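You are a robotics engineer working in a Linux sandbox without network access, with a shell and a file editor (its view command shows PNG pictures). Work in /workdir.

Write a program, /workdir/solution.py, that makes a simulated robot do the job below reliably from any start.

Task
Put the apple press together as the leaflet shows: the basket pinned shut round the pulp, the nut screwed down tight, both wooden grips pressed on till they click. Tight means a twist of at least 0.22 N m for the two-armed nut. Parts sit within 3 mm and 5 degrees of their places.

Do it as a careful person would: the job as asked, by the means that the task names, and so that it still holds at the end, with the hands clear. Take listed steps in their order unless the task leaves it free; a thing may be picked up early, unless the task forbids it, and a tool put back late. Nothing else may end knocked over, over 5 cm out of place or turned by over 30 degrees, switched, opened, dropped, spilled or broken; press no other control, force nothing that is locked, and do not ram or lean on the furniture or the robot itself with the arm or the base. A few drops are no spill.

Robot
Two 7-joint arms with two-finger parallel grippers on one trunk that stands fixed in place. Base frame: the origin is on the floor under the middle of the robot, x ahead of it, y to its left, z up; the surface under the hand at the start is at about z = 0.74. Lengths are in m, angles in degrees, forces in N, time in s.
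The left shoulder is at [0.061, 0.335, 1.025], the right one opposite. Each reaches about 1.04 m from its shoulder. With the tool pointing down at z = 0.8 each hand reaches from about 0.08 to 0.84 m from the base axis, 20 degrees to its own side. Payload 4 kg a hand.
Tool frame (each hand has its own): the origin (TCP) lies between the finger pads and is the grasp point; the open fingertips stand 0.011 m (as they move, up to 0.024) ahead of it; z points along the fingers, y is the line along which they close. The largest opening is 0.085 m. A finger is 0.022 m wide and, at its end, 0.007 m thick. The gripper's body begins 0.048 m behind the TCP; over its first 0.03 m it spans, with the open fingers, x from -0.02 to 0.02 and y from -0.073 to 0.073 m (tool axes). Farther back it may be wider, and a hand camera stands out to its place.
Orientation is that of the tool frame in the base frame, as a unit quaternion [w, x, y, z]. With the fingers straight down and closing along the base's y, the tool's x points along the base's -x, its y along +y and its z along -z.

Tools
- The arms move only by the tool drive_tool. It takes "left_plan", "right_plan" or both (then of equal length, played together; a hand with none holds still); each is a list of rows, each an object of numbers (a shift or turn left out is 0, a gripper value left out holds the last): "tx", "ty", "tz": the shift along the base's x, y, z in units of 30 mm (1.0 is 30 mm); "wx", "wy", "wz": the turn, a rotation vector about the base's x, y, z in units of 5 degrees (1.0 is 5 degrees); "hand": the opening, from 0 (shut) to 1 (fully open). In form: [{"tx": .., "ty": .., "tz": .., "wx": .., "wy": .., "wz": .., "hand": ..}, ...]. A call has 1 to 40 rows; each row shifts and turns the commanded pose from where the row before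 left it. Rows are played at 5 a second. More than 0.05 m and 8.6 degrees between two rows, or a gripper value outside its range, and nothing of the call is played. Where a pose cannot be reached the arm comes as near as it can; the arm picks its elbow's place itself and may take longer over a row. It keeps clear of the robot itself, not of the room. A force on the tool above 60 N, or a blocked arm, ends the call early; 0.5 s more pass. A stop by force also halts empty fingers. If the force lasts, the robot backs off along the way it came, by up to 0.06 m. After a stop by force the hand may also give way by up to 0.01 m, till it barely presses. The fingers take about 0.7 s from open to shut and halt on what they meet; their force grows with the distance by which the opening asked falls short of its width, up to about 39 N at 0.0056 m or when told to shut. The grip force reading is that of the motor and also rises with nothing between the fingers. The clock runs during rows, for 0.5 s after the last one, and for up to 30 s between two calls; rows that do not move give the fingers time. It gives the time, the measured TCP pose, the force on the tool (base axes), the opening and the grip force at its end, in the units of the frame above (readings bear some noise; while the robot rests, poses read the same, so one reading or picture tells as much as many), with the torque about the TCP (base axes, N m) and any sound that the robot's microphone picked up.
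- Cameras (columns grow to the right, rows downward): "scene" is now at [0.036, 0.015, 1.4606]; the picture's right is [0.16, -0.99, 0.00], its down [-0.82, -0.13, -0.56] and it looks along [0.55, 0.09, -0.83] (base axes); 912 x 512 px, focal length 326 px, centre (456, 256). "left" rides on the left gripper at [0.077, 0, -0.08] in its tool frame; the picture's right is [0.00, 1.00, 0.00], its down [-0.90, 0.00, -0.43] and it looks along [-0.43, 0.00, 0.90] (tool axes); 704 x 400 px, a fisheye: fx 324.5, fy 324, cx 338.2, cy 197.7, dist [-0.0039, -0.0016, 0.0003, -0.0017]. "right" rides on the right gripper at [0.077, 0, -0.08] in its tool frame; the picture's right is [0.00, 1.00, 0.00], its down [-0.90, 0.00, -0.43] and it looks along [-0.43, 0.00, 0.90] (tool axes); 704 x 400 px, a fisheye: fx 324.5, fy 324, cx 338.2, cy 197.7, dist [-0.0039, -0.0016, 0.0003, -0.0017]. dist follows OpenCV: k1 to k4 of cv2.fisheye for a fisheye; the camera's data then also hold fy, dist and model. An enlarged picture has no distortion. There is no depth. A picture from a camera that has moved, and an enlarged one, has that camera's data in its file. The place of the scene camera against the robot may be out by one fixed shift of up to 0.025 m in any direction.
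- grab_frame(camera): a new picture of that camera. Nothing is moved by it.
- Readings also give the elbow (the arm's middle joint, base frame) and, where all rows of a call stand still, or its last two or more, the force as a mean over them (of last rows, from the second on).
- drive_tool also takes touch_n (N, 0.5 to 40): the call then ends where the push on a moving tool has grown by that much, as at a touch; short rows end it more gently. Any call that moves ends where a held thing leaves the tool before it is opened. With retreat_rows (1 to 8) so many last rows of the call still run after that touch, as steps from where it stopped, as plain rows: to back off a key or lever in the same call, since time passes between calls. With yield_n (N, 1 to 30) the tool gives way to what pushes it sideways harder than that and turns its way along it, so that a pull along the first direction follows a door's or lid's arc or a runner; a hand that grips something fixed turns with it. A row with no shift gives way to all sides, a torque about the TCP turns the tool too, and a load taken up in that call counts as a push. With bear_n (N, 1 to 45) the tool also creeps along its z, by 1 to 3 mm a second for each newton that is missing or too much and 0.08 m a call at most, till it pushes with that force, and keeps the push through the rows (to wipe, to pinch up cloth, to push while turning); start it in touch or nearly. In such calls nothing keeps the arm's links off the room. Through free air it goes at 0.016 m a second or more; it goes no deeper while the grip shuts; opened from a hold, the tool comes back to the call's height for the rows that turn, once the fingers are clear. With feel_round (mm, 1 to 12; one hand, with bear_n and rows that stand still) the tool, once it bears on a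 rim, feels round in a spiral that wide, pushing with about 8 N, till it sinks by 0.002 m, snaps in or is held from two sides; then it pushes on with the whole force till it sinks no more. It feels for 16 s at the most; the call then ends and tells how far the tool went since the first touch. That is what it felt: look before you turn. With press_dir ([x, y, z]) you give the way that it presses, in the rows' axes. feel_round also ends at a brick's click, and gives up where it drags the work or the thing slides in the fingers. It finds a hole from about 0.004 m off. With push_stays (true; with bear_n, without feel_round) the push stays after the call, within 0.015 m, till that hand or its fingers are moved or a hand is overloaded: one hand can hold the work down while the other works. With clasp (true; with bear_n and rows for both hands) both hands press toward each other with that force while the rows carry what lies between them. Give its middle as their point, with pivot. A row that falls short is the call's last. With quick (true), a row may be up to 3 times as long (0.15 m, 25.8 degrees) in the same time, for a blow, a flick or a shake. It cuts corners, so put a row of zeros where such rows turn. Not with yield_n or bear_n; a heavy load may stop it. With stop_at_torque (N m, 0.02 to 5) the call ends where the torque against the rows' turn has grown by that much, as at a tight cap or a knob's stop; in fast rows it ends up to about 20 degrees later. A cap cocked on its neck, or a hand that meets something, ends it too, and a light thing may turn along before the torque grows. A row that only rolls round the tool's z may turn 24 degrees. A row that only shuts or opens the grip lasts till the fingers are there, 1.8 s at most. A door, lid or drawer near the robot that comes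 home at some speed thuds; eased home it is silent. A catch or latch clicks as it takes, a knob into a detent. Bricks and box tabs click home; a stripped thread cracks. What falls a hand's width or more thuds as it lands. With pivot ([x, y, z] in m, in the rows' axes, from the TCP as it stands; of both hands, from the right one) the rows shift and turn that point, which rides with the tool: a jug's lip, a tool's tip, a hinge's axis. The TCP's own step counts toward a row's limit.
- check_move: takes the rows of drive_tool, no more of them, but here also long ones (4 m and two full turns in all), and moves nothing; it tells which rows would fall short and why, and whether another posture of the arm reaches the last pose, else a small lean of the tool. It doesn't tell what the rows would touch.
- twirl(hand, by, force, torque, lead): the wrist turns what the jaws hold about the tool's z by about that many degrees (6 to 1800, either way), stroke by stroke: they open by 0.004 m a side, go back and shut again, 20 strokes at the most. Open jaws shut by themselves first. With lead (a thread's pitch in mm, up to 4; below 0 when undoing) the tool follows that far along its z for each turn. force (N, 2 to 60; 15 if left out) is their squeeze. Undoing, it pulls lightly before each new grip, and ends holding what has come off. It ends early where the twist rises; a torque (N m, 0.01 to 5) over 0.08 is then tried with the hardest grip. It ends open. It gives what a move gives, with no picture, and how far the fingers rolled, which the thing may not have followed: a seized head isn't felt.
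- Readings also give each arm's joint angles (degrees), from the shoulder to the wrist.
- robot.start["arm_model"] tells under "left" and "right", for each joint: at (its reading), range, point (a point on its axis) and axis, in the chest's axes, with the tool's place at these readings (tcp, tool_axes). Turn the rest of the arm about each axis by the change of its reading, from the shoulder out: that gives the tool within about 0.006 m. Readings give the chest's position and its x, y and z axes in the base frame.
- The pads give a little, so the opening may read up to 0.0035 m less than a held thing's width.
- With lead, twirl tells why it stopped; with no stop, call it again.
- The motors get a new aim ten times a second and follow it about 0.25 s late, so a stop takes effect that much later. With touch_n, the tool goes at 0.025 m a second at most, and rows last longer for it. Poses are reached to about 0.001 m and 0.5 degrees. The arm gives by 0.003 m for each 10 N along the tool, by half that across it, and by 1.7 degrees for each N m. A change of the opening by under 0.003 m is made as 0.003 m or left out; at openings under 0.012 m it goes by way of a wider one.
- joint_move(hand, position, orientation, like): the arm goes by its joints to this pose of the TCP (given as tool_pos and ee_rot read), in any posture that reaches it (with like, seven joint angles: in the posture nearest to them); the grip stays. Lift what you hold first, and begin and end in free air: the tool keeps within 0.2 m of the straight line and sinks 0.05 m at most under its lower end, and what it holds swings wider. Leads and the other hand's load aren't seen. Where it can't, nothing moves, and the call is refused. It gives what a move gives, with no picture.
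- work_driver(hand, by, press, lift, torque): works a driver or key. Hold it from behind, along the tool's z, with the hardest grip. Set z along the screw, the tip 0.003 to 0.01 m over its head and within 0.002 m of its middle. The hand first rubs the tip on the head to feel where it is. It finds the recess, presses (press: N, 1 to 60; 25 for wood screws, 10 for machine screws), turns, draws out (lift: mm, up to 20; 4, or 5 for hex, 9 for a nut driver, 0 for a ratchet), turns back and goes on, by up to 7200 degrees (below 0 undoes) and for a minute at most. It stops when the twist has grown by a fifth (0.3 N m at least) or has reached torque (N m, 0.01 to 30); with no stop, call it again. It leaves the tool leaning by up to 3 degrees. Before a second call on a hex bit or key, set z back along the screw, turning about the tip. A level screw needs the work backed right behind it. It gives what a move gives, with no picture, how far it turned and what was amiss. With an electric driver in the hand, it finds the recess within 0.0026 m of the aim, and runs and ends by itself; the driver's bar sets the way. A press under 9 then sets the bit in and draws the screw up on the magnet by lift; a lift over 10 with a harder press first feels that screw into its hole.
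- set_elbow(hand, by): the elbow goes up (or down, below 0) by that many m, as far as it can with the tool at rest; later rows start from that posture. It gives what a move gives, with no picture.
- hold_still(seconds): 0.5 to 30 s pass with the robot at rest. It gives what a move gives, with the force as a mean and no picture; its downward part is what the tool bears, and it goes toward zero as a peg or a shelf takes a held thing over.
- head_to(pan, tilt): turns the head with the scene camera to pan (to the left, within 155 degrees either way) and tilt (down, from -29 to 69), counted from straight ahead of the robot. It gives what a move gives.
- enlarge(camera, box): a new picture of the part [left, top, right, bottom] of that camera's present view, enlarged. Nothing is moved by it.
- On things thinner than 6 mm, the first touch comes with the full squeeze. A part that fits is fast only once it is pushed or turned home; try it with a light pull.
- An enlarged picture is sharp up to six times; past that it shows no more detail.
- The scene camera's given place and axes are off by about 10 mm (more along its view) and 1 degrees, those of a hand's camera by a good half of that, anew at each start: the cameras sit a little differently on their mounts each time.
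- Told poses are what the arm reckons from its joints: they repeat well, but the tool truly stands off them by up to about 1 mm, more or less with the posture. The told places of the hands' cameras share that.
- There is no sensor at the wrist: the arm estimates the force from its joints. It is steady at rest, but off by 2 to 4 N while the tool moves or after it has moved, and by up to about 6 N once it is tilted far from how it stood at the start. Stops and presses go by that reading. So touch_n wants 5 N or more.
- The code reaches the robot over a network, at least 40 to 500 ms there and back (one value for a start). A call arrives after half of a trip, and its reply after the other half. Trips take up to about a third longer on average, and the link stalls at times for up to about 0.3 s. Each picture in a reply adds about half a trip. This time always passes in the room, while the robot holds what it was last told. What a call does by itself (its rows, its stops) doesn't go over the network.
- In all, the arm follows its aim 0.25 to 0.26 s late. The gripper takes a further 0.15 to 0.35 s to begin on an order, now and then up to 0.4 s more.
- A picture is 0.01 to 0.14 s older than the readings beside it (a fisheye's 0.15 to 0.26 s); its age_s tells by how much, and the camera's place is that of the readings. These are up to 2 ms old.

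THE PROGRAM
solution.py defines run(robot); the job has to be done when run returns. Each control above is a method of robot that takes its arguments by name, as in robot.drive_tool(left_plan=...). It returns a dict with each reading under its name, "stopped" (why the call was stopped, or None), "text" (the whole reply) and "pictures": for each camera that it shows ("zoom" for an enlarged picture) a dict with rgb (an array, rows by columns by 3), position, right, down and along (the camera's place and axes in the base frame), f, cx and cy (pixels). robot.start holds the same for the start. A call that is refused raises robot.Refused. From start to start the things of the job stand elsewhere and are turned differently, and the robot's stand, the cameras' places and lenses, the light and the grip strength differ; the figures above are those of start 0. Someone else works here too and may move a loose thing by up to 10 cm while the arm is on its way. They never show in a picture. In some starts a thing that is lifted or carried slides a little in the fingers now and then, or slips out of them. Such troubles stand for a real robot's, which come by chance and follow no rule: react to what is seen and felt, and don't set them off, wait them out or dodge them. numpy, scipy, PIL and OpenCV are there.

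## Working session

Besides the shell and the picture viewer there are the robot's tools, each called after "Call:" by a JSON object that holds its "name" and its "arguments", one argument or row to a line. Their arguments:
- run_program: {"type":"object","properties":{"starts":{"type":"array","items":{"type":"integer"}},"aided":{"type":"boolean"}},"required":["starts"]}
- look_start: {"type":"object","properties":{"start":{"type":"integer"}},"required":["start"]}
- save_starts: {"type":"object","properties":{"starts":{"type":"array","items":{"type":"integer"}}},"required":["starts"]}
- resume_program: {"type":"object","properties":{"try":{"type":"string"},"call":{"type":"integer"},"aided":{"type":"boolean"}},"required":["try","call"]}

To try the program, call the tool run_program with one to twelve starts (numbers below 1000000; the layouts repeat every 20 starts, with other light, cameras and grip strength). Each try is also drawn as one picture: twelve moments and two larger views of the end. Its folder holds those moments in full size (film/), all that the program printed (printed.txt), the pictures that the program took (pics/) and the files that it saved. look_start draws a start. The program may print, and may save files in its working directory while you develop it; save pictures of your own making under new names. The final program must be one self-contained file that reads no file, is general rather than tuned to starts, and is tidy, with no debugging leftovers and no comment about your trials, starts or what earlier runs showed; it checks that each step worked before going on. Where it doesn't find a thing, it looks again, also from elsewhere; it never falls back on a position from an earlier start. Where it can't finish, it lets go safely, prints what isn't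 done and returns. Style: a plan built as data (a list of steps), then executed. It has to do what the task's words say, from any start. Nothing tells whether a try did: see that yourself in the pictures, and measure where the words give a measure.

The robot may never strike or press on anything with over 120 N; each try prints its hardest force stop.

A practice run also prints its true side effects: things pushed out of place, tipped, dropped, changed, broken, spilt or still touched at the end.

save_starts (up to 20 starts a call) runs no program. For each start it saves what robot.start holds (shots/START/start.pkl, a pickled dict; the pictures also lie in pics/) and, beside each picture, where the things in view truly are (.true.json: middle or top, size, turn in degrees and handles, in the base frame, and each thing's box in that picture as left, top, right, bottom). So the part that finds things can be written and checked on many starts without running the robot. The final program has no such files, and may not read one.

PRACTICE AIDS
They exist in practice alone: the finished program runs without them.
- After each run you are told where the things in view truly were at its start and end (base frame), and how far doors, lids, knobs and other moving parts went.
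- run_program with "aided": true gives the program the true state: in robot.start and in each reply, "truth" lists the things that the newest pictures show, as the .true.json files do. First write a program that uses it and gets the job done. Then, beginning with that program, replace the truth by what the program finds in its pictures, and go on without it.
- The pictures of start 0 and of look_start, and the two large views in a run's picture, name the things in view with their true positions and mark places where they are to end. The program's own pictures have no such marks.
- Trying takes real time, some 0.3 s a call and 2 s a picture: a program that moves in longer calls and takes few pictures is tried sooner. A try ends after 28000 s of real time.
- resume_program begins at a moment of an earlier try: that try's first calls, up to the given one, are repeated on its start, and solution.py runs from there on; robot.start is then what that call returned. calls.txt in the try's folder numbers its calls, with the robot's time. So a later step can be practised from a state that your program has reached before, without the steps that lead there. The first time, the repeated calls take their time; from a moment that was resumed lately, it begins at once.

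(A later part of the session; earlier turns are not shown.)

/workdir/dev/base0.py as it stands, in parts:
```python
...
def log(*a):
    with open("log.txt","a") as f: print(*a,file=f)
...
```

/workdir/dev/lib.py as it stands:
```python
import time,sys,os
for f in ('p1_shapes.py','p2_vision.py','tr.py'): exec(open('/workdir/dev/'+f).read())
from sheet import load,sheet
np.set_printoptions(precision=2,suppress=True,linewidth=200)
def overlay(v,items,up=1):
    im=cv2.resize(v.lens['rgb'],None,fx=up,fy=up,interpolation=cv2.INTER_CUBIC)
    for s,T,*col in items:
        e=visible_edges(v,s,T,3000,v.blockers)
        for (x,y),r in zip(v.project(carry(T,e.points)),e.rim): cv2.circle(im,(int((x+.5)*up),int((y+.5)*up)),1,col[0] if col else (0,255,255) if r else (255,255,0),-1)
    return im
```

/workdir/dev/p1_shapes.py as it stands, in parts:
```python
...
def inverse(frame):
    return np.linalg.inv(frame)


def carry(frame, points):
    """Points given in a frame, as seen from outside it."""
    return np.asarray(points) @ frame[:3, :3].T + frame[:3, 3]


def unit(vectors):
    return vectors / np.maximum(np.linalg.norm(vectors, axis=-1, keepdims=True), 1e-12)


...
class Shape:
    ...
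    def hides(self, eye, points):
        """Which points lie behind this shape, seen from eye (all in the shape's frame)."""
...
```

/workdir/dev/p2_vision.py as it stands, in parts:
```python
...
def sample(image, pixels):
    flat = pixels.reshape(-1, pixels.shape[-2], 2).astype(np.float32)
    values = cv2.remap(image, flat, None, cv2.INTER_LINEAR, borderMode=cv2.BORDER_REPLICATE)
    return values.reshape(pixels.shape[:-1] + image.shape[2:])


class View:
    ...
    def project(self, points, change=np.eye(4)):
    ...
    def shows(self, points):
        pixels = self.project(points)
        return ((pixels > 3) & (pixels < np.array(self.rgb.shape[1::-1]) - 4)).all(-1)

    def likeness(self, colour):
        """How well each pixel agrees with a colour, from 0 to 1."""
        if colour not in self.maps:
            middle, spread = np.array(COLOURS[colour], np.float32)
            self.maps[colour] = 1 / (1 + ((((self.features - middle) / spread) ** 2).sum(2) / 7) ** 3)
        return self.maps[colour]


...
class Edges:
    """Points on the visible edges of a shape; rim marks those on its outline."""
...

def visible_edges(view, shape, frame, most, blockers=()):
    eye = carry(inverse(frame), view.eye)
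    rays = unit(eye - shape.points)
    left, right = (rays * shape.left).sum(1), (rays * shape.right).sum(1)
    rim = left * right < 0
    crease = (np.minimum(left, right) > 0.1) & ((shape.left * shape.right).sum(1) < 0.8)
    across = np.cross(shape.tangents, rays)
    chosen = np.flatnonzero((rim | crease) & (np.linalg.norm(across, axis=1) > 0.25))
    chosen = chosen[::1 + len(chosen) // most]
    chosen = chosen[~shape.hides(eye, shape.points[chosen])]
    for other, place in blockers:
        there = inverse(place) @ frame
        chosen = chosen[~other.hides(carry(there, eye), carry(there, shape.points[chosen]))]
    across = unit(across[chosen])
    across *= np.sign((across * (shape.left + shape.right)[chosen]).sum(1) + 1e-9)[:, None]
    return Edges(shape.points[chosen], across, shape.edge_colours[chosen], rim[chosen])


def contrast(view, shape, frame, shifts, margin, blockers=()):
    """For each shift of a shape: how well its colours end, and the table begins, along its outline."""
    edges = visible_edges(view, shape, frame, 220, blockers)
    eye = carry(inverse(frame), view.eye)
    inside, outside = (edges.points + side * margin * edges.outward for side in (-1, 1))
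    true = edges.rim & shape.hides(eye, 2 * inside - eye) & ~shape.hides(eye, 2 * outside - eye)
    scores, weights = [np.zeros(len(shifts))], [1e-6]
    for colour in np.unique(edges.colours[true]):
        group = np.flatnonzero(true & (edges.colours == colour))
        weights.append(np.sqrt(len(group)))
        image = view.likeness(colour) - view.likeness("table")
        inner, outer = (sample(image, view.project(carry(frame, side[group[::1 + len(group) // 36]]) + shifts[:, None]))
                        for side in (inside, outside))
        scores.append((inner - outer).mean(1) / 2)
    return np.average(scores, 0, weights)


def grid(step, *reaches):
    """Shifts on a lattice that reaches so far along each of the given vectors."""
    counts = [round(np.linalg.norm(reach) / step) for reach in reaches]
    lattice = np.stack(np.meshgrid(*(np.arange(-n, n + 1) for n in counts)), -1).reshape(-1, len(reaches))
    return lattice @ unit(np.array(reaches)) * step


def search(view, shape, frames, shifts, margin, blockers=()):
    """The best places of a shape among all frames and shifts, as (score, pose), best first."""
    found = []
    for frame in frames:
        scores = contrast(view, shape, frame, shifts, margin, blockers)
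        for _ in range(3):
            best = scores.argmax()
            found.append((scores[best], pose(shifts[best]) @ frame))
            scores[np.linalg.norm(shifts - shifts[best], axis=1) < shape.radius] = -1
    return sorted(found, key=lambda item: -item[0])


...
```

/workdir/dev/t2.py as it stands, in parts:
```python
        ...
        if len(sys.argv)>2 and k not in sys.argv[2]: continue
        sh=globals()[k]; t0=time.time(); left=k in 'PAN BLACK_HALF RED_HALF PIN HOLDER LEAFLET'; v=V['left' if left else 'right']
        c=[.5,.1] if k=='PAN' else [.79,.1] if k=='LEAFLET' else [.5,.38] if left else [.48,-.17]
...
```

View /tmp/a.png

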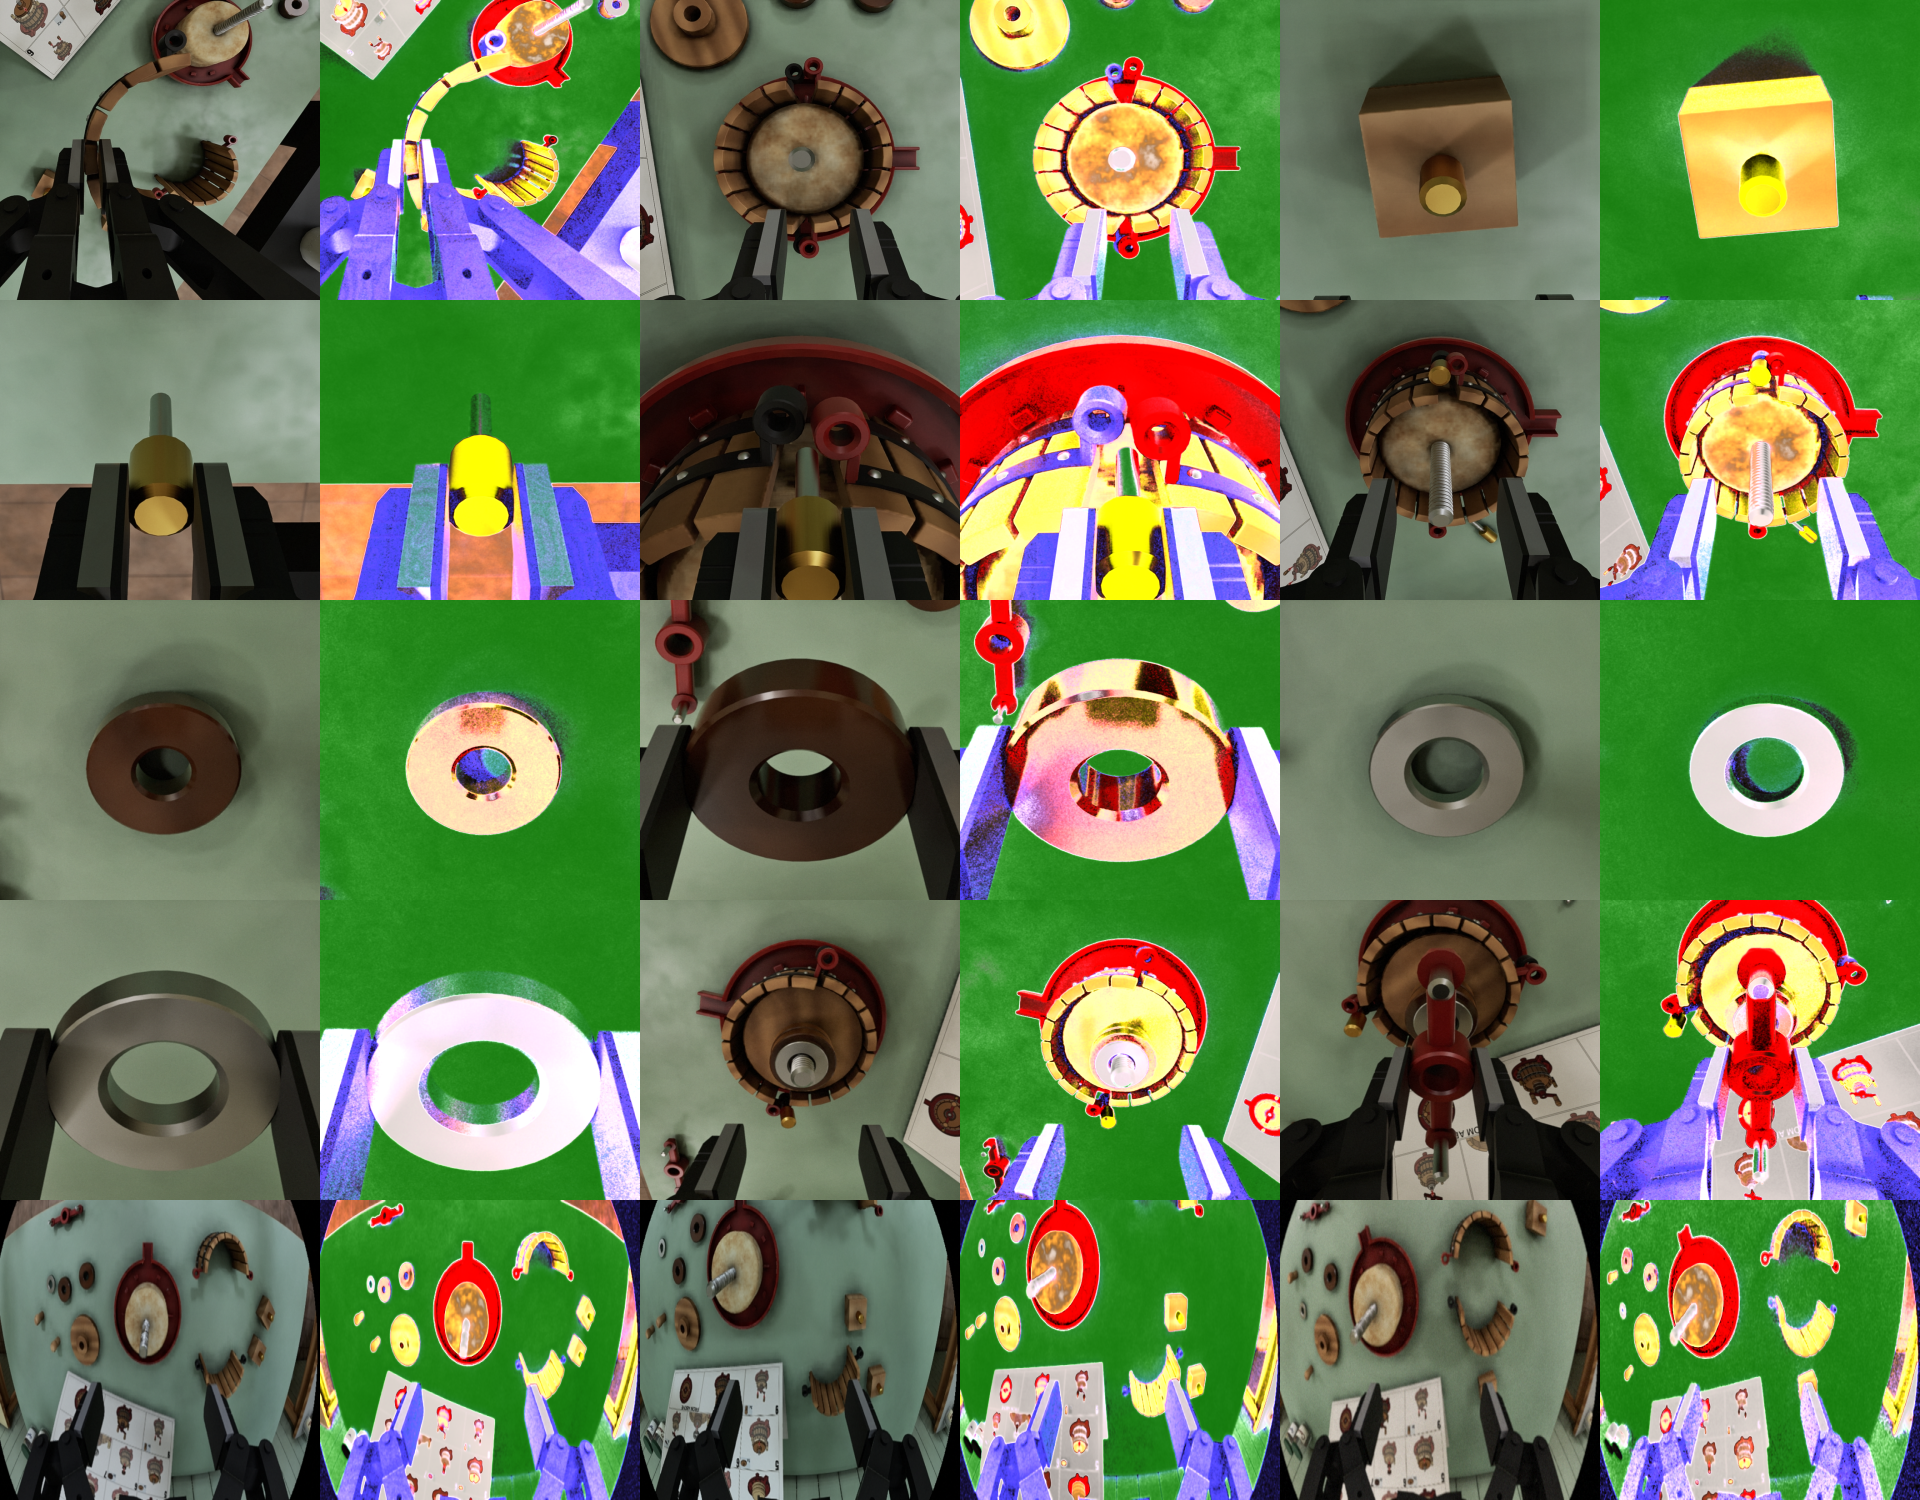

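```bash
cd /workdir; df -h . /tmp | cat; du -sh runs/*; ls runs/008_start0 runs/008_start0/film; ls runs/008_start0/pics | head -12; cat runs/008_start0/pics/$(ls runs/008_start0/pics | grep zoom.json | head -1); head -20 runs/008_start0/calls.txt; grep -n "T held\|left the tool\|thud" runs/008_start0/log.txt | cut -c1-330
```

```text
Filesystem      Size  Used Avail Use% Mounted on
/dev/vda        252G  2.0G   80G   3% /
/dev/vda        252G  2.0G   80G   3% /
15M	runs/002_start0
57M	runs/003_start0
141M	runs/004_start0
64M	runs/005_start0
5.9M	runs/006_start0
66M	runs/007_start0
109M	runs/008_start0
49M	runs/009_start0
34M	runs/010_start0
runs/008_start0:
calls.txt
film
film.png
log.txt
pics
printed.txt
shots.pkl
solution.py

runs/008_start0/film:
00_0s.png
01_18s.png
02_34s.png
03_48s.png
04_67s.png
05_85s.png
06_108s.png
07_128s.png
08_152s.png
09_171s.png
10_203s.png
11_230s.png
000_left.json
000_left.png
000_right.json
000_right.png
000_scene.json
000_scene.png
005_zoom.json
005_zoom.png
011_zoom.json
011_zoom.png
013_zoom.json
013_zoom.png
{"position": [0.6284, 0.3391, 1.0235], "right": [-0.8314, -0.5556, 0.0047], "down": [-0.5556, 0.8314, 0.0034], "along": [-0.0058, 0.0003, -1.0], "f": 464.4, "cx": 249.7, "cy": 276.8, "age_s": 0.219}1 3.0 s drive_tool
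2 6.7 s drive_tool
3 8.3 s drive_tool
4 8.3 s enlarge
5 10.1 s drive_tool
6 11.3 s drive_tool
7 12.8 s drive_tool
8 15.0 s drive_tool
9 15.0 s enlarge
10 17.8 s drive_tool
11 17.9 s enlarge
12 19.3 s drive_tool
13 21.8 s drive_tool
14 23.4 s drive_tool
15 23.4 s enlarge
16 26.3 s drive_tool
17 26.4 s enlarge
18 27.6 s drive_tool
19 28.9 s drive_tool
20 30.3 s drive_tool
8:  T held basket half with black eyes [ 0. -1.  1.] 1.0 1 0.0092
31:  T held basket half with red eyes [-1.  0. -0.] 0.0 1 0.0092
54:  T held brass-headed pin [ 0.  0. -8.] 7.0 1 0.0144
55:  70.9 move l [0.5038 0.3307 1.0242] err [-42.  140.7   4.2] yaw -137.7 F [-0.1, -0.1, -0.3] M [0.16, 0.04, -0.01] w 0.0 gf 27.4 j7 -33.7 ['heard: thud', 'stopped in row 6 (left hand): the held thing left the tool; the commanded pose is now the measured one']
71:  T held brass-headed pin [ 1.  0. -0.] 0.0 0 0.0148
91:  T held pressing disc [ 0.  1. -0.] 0.0 0 0.0396
109:  T held dark spacer block [-1.  0. -0.] 0.0 0 0.05
127:  T held dark spacer block [1. 0. 1.] -3.0 0 0.0484
146: 183.1 move r [ 0.3826 -0.198   0.8081] err [-0.4  0.  -1.2] yaw -89.8 F [0.3, -2.5, -0.7] M [0.27, -0.1, -0.11] w 0.0268 gf 0.0 j7 33.5 ['stopped in row 5 (right hand): the held thing left the tool; the commanded pose is now the measured one']
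148:  T held thick steel washer [   6.   -1. -220.] -2.0 0 0.0
155:  T held thick steel washer [ 0.  1. -0.] 0.0 0 0.0376
173:  T held two-armed nut [ 1.  0. -0.] 0.0 0 0.0304
```

```bash
cd /workdir; cut -c1-420 runs/009_start0/log.txt | head -30; grep -n "twirl" runs/009_start0/solution.py; grep -rn "check_move" runs/*/solution.py | head
```

```text
 231.6 move r [0.5281 0.1125 0.9524] err [ 0.1  0.5 -0.1] yaw 89.8 F [0.1, -3.1, 0.8] M [0.33, 0.05, 0.13] w 0.0452 gf 0.1 j7 -115.7 []
 293.0 turn r [0.5279 0.1136 0.9475] err  yaw 49.4 F [1.7, -0.7, -0.2] M [0.03, 0.23, 0.04] w 0.0472 gf 0.0 j7 -164.1 ['fingers rolled: 760.0', 'strokes: 5']
time_s: 293.0
   T pan [([0.515, 0.115, 0.83], -103.0)]
   T two-armed nut [0.528, 0.112, 0.926] 49.0 0 [0.906, 0.946]
 353.6 turn r [0.528  0.1127 0.9422] err  yaw 59.1 F [0.8, -2.0, 0.5] M [0.17, 0.1, 0.04] w 0.0472 gf 0.2 j7 -155.4 ['fingers rolled: 710.0', 'strokes: 5']
time_s: 353.6
   T pan [([0.515, 0.115, 0.83], -103.0)]
   T two-armed nut [0.528, 0.112, 0.922] 60.0 0 [0.902, 0.942]
 407.7 turn r [0.5276 0.1126 0.9417] err  yaw -176.4 F [-0.3, -3.9, -1.1] M [0.49, 0.05, 0.12] w 0.046 gf 0.1 j7 -39.5 ['fingers rolled: 475.0', 'strokes: 5', 'stopped: the twist at the wrist rose to the torque asked for']
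time_s: 407.7
   T pan [([0.515, 0.115, 0.83], -103.0)]
   T two-armed nut [0.528, 0.112, 0.92] -57.0 0 [0.9, 0.94]
 409.1 move r [0.5276 0.1114 1.0207] err [-0.4 -0.6  0.7] yaw -176.4 F [-1.4, -0.3, -0.5] M [0.16, -0.19, 0.01] w 0.05 gf 0.2 j7 -39.4 []
   T pan [([0.515, 0.115, 0.83], -103.0)]
   T iron press pan [0.515, 0.115, 0.83] -103.0 0 [0.74, 0.921]
   T basket half with black eyes [0.555, 0.105, 0.813] -103.0 0 [0.77, 0.855]
   T basket half with red eyes [0.496, 0.12, 0.816] 71.0 6 [0.766, 0.866]
   T pressing disc [0.528, 0.113, 0.846] -81.0 0 [0.83, 0.862]
   T thick steel washer [0.527, 0.113, 0.896] -114.0 0 [0.892, 0.9]
   T dark spacer block [0.527, 0.112, 0.869] -63.0 0 [0.862, 0.877]
   T brass-headed pin [0.51, 0.033, 0.823] 169.0 0 [0.796, 0.85]
   T dark spacer block [0.528, 0.111, 0.884] -75.0 0 [0.877, 0.892]
   T two-armed nut [0.528, 0.112, 0.92] -57.0 0 [0.9, 0.94]
   T leaflet [0.798, 0.113, 0.873] -95.0 0 [0.74, 1.005]
 410.6 move r [0.5276 0.1112 1.0204] err [-0.4 -0.8  0.4] yaw -149.9 F [-1.4, -2.7, 0.1] M [0.21, -0.25, 0.22] w 0.05 gf 0.0 j7 -13.9 []
 413.6 move r [ 0.4795 -0.2503  1.0203] err [-0.5 -0.3  0.3] yaw 179.9 F [-0.3, -1.4, -2.5] M [0.14, 0.16, 0.19] w 0.05 gf 0.0 j7 -9.1 []
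 414.9 move r [ 0.4769 -0.2508  1.0004] err [-0.1  0.2  0.4] yaw 179.9 F [-0.2, -0.1, -1.4] M [-0.06, -0.03, 0.06] w 0.046 gf 0.1 j7 -9.0 []
 416.6 move r [ 0.4767 -0.2509  0.8655] err [-0.3  0.1 -0.5] yaw 179.9 F [1.2, -2.0, -0.3] M [0.16, 0.19, 0.03] w 0.046 gf 0.1 j7 -8.0 []
 418.5 move r [ 0.4765 -0.2514  0.7858] err [-0.5 -0.4 -0.2] yaw 179.9 F [-0.8, -2.7, -0.2] M [0.28, -0.04, 0.09] w 0.046 gf 0.1 j7 -7.2 []
81:        r=b.call('twirl',hand='right',by=1800,force=20,torque=0.33,lead=3); b.cmd['right']=b.pose('right'); b.show('right','turn'); log(r['text'].split('\n')[0]); 
```

```bash
cd /workdir/dev; python - <<'EOF'
s=open('p2_vision.py').read()
a=s.index('def visible_edges'); b=s.index('def grid')
s=s[:a]+'''def visible_edges(view, shape, frame, most, blockers=()):
    eye = carry(inverse(frame), view.eye)
    rays = unit(eye - shape.points)
    left, right = (rays * shape.left).sum(1), (rays * shape.right).sum(1)
    rim = left * right < 0
    crease = (np.minimum(left, right) > 0.1) & ((shape.left * shape.right).sum(1) < 0.8)
    across = np.cross(shape.tangents, rays)
    chosen = np.flatnonzero((rim | crease) & (np.linalg.norm(across, axis=1) > 0.25))
    chosen = chosen[view.shows(carry(frame, shape.points[chosen]))] if blockers else chosen
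    chosen = chosen[::1 + len(chosen) // most]
    for other, place in [(shape, frame), *blockers]:
        there = inverse(place) @ frame
        chosen = chosen[~other.hides(carry(there, eye), carry(there, shape.points[chosen]))]
    across = unit(across[chosen])
    across *= np.sign((across * (shape.left + shape.right)[chosen]).sum(1) + 1e-9)[:, None]
    return Edges(shape.points[chosen], across, shape.edge_colours[chosen], rim[chosen])


def contrast(view, shape, frame, shifts, margin):
    """For each shift of a shape: how well each of its colours ends, and the table begins, along its outline."""
    edges = visible_edges(view, shape, frame, 300)
    eye = carry(inverse(frame), view.eye)
    inside, outside = (edges.points + side * margin * edges.outward for side in (-1, 1))
    outline = edges.rim & shape.hides(eye, 2 * inside - eye) & ~shape.hides(eye, 2 * outside - eye)
    # Upright steel mirrors the table, so it only counts where there is nothing else.
    colours = set(edges.colours[outline]) - {"steel"} or set(edges.colours[outline])
    scores, weights = [np.zeros(len(shifts))], [1e-6]
    for colour in sorted(colours):
        group = np.flatnonzero(outline & (edges.colours == colour))
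        weights.append(np.sqrt(len(group)))
        group = group[::1 + len(group) // 36]
        inner, outer = (view.project(carry(frame, side[group]) + shifts[:, None]) for side in (inside, outside))
        own, other = view.likeness(colour), (1 - view.likeness(colour) + view.likeness("table")) / 2
        scores.append(np.log((sample(own, inner) * sample(other, outer)).mean(1) + 0.02))
    return np.exp(np.average(scores, 0, weights)) * bool(colours)


'''+s[b:]
s=s.replace('def search(view, shape, frames, shifts, margin, blockers=()):','def search(view, shape, frames, shifts, margin):').replace('contrast(view, shape, frame, shifts, margin, blockers)','contrast(view, shape, frame, shifts, margin)')
s=s.replace('''    return sorted(found, key=lambda item: -item[0])
''','''    distinct = []
    for score, frame in sorted(found, key=lambda item: -item[0]):
        middle = carry(frame, shape.middle)
        if all(np.linalg.norm(middle - carry(other, shape.middle)) > 0.6 * shape.radius for _, other in distinct):
            distinct.append((score, frame))
    return distinct
''')
open('p2_vision.py','w').write(s)
s=open('t2.py').read()
s=s.replace("        sh=globals()[k];","        if not any(kk==k for kk,_ in th): continue\n        sh=globals()[k];")
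open('t2.py','w').write(s)
EOF
time python t2.py 0,1,2,3 | cut -c1-150
```

```text
0 PAN        1.1s  | s 0.73 q 0.61 err   6.4    0 | s 0.20 q 0.16 err 140.0  -87 | s 0.19 q 0.15 err 191.6  -66
0 BLACK_HALF 4.2s  | s 0.77 q 0.60 err   6.1   -1 | s 0.36 q 0.41 err 136.4 -134 | s 0.28 q 0.30 err 112.1   39
0 RED_HALF   4.5s  | s 0.79 q 0.61 err   5.2   -0 | s 0.40 q 0.59 err 149.2  123 | s 0.29 q 0.25 err 217.7   -7
0 PIN        0.3s  | s 0.33 q 0.63 err   6.2   -0 | s 0.31 q 0.58 err   6.3   -0 | s 0.30 q 0.54 err 134.2   -0
0 HOLDER     0.5s  | s 0.77 q 0.95 err   6.5  -90 | s 0.71 q 0.95 err   7.0  -90 | s 0.44 q 0.41 err 128.4 -127
0 DISC       0.2s  | s 0.62 q 0.66 err   9.2   -0 | s 0.29 q 0.24 err  89.7   -0 | s 0.26 q 0.10 err 197.4   -0
0 SPACER     0.2s  | s 0.75 q 0.76 err   7.6   -0 | s 0.66 q 0.79 err   7.2   -0 | s 0.28 q 0.34 err 137.5   -0
0 WASHER     0.3s  | s 0.80 q 0.91 err   4.3   -0 | s 0.28 q 0.37 err 118.7   -0 | s 0.26 q 0.20 err  30.6   -0
0 NUT        3.1s  | s 0.32 q 0.46 err   4.7 -179 | s 0.24 q 0.05 err  62.6   98 | s 0.15 q 0.38 err  83.2  -96
0 GRIP       0.2s  | s 0.84 q 0.77 err   4.5   -0 | s 0.52 q 0.54 err 151.8   -0 | s 0.51 q 0.43 err 187.7   -0
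1 PAN        0.9s  | s 0.61 q 0.47 err   7.8    1 | s 0.23 q 0.20 err 154.2  -50 | s 0.19 q 0.14 err 142.9  -96
1 BLACK_HALF 3.1s  | s 0.72 q 0.51 err   8.3   -6 | s 0.37 q 0.44 err 194.1  156 | s 0.34 q 0.29 err 129.7   74
1 RED_HALF   3.0s  | s 0.46 q 0.52 err  15.1   -0 | s 0.36 q 0.47 err 186.3 -153 | s 0.30 q 0.24 err  26.8 -157
1 PIN        0.2s  | s 0.35 q 0.65 err  11.7   -0 | s 0.34 q 0.60 err  17.6   -0 | s 0.26 q 0.48 err 117.1   -0
1 HOLDER     0.3s  | s 0.83 q 0.66 err  15.1 -180 | s 0.73 q 0.61 err   9.0 -180 | s 0.48 q 0.42 err 150.2 -147
1 DISC       0.2s  | s 0.43 q 0.16 err 199.3   -0 | s 0.43 q 0.78 err   1.2   -0 | s 0.38 q 0.22 err  60.7   -0
1 SPACER     0.1s  | s 0.66 q 0.69 err   1.5   -0 | s 0.58 q 0.79 err   0.7   -0 | s 0.25 q 0.40 err 149.7   -0
1 WASHER     0.2s  | s 0.86 q 0.89 err   3.2   -0 | s 0.25 q 0.19 err  26.3   -0 | s 0.25 q 0.19 err  29.6   -0
1 NUT        2.5s  | s 0.24 q 0.37 err 170.2  150 | s 0.15 q 0.24 err  83.2 -106 | s 0.14 q 0.19 err 162.8  115
1 GRIP       0.1s  | s 0.71 q 0.77 err   2.6   -0 | s 0.68 q 0.73 err   3.4   -0 | s 0.51 q 0.50 err 186.8   -0
2 PAN        0.8s  | s 0.82 q 0.50 err   6.8    0 | s 0.23 q 0.21 err 151.9   -5 | s 0.18 q 0.22 err 134.6  -43
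2 BLACK_HALF 3.0s  | s 0.83 q 0.64 err   8.1    1 | s 0.41 q 0.57 err  55.9 -172 | s 0.38 q 0.40 err 128.6   84
2 RED_HALF   3.4s  | s 0.58 q 0.59 err   6.4   -0 | s 0.35 q 0.48 err  63.1 -174 | s 0.28 q 0.28 err 115.4   26
2 PIN        0.3s  | s 0.31 q 0.68 err  12.3   -0 | s 0.26 q 0.54 err 119.3   -0 | s 0.22 q 0.46 err 138.0   -0
2 HOLDER     0.4s  | s 0.84 q 0.94 err  11.2  -90 | s 0.48 q 0.33 err 116.4 -156 | s 0.37 q 0.40 err  90.8 -160
2 DISC       0.3s  | s 0.60 q 0.77 err   2.8   -0 | s 0.38 q 0.23 err  62.4   -0 | s 0.30 q 0.25 err 114.4   -0
2 SPACER     0.2s  | s 0.73 q 0.74 err   2.8   -0 | s 0.72 q 0.57 err   1.1   -0 | s 0.23 q 0.38 err  87.7   -0
2 WASHER     0.3s  | s 0.90 q 0.88 err   1.2   -0 | s 0.38 q 0.27 err 327.2   -0 | s 0.32 q 0.27 err 357.7   -0
2 NUT        2.4s  | s 0.36 q 0.49 err   1.8 -180 | s 0.20 q 0.32 err 157.7  101 | s 0.20 q 0.07 err  57.2 -110
2 GRIP       0.1s  | s 0.70 q 0.65 err   4.7   -0 | s 0.68 q 0.87 err   5.6   -0 | s 0.48 q 0.38 err 238.0   -0
2 LEAFLET    0.1s  | s 0.51 q 0.30 err   6.8    1 | s 0.10 q 0.05 err 258.3   -7
3 PAN        1.0s  | s 0.71 q 0.62 err   2.9   -0 | s 0.20 q 0.14 err 136.8  178 | s 0.20 q 0.17 err 148.7   87
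3 BLACK_HALF 3.6s  | s 0.82 q 0.66 err   4.7   -1 | s 0.32 q 0.24 err  93.2  150 | s 0.31 q 0.17 err  75.8  125
3 RED_HALF   3.2s  | s 0.39 q 0.65 err 128.5  177 | s 0.35 q 0.13 err  15.8    6 | s 0.27 q 0.22 err 112.1 -177
3 PIN        0.2s  | s 0.35 q 0.66 err  10.6   -0 | s 0.31 q 0.59 err   5.4   -0 | s 0.30 q 0.24 err 154.2   -0
3 HOLDER     0.4s  | s 0.91 q 0.96 err   4.9  -90 | s 0.83 q 0.93 err   9.3  -90 | s 0.53 q 0.49 err 118.8 -132
3 DISC       0.2s  | s 0.60 q 0.56 err   8.7   -0 | s 0.31 q 0.23 err  69.0   -0 | s 0.29 q 0.19 err 215.2   -0
3 SPACER     0.2s  | s 0.69 q 0.81 err   8.7   -0 | s 0.61 q 0.81 err   9.8   -0 | s 0.27 q 0.32 err 144.2   -0
3 WASHER     0.2s  | s 0.97 q 0.72 err   5.3   -0 | s 0.29 q 0.10 err 219.3   -0 | s 0.27 q 0.34 err  82.1   -0
3 NUT        2.5s  | s 0.29 q 0.31 err   8.7  179 | s 0.27 q 0.35 err 231.1  107 | s 0.22 q 0.32 err 273.7  104
3 GRIP       0.2s  | s 0.89 q 0.66 err   7.5   -0 | s 0.77 q 0.57 err   6.1   -0 | s 0.52 q 0.44 err  84.9   -0
3 LEAFLET    0.2s  | s 0.55 q 0.29 err   1.8   -0 | s 0.13 q 0.25 err 278.4   16 | s -1.00 q 0.16 err 236.4   20
real	0m50.575s
user	0m51.483s
sys	0m3.289s
```

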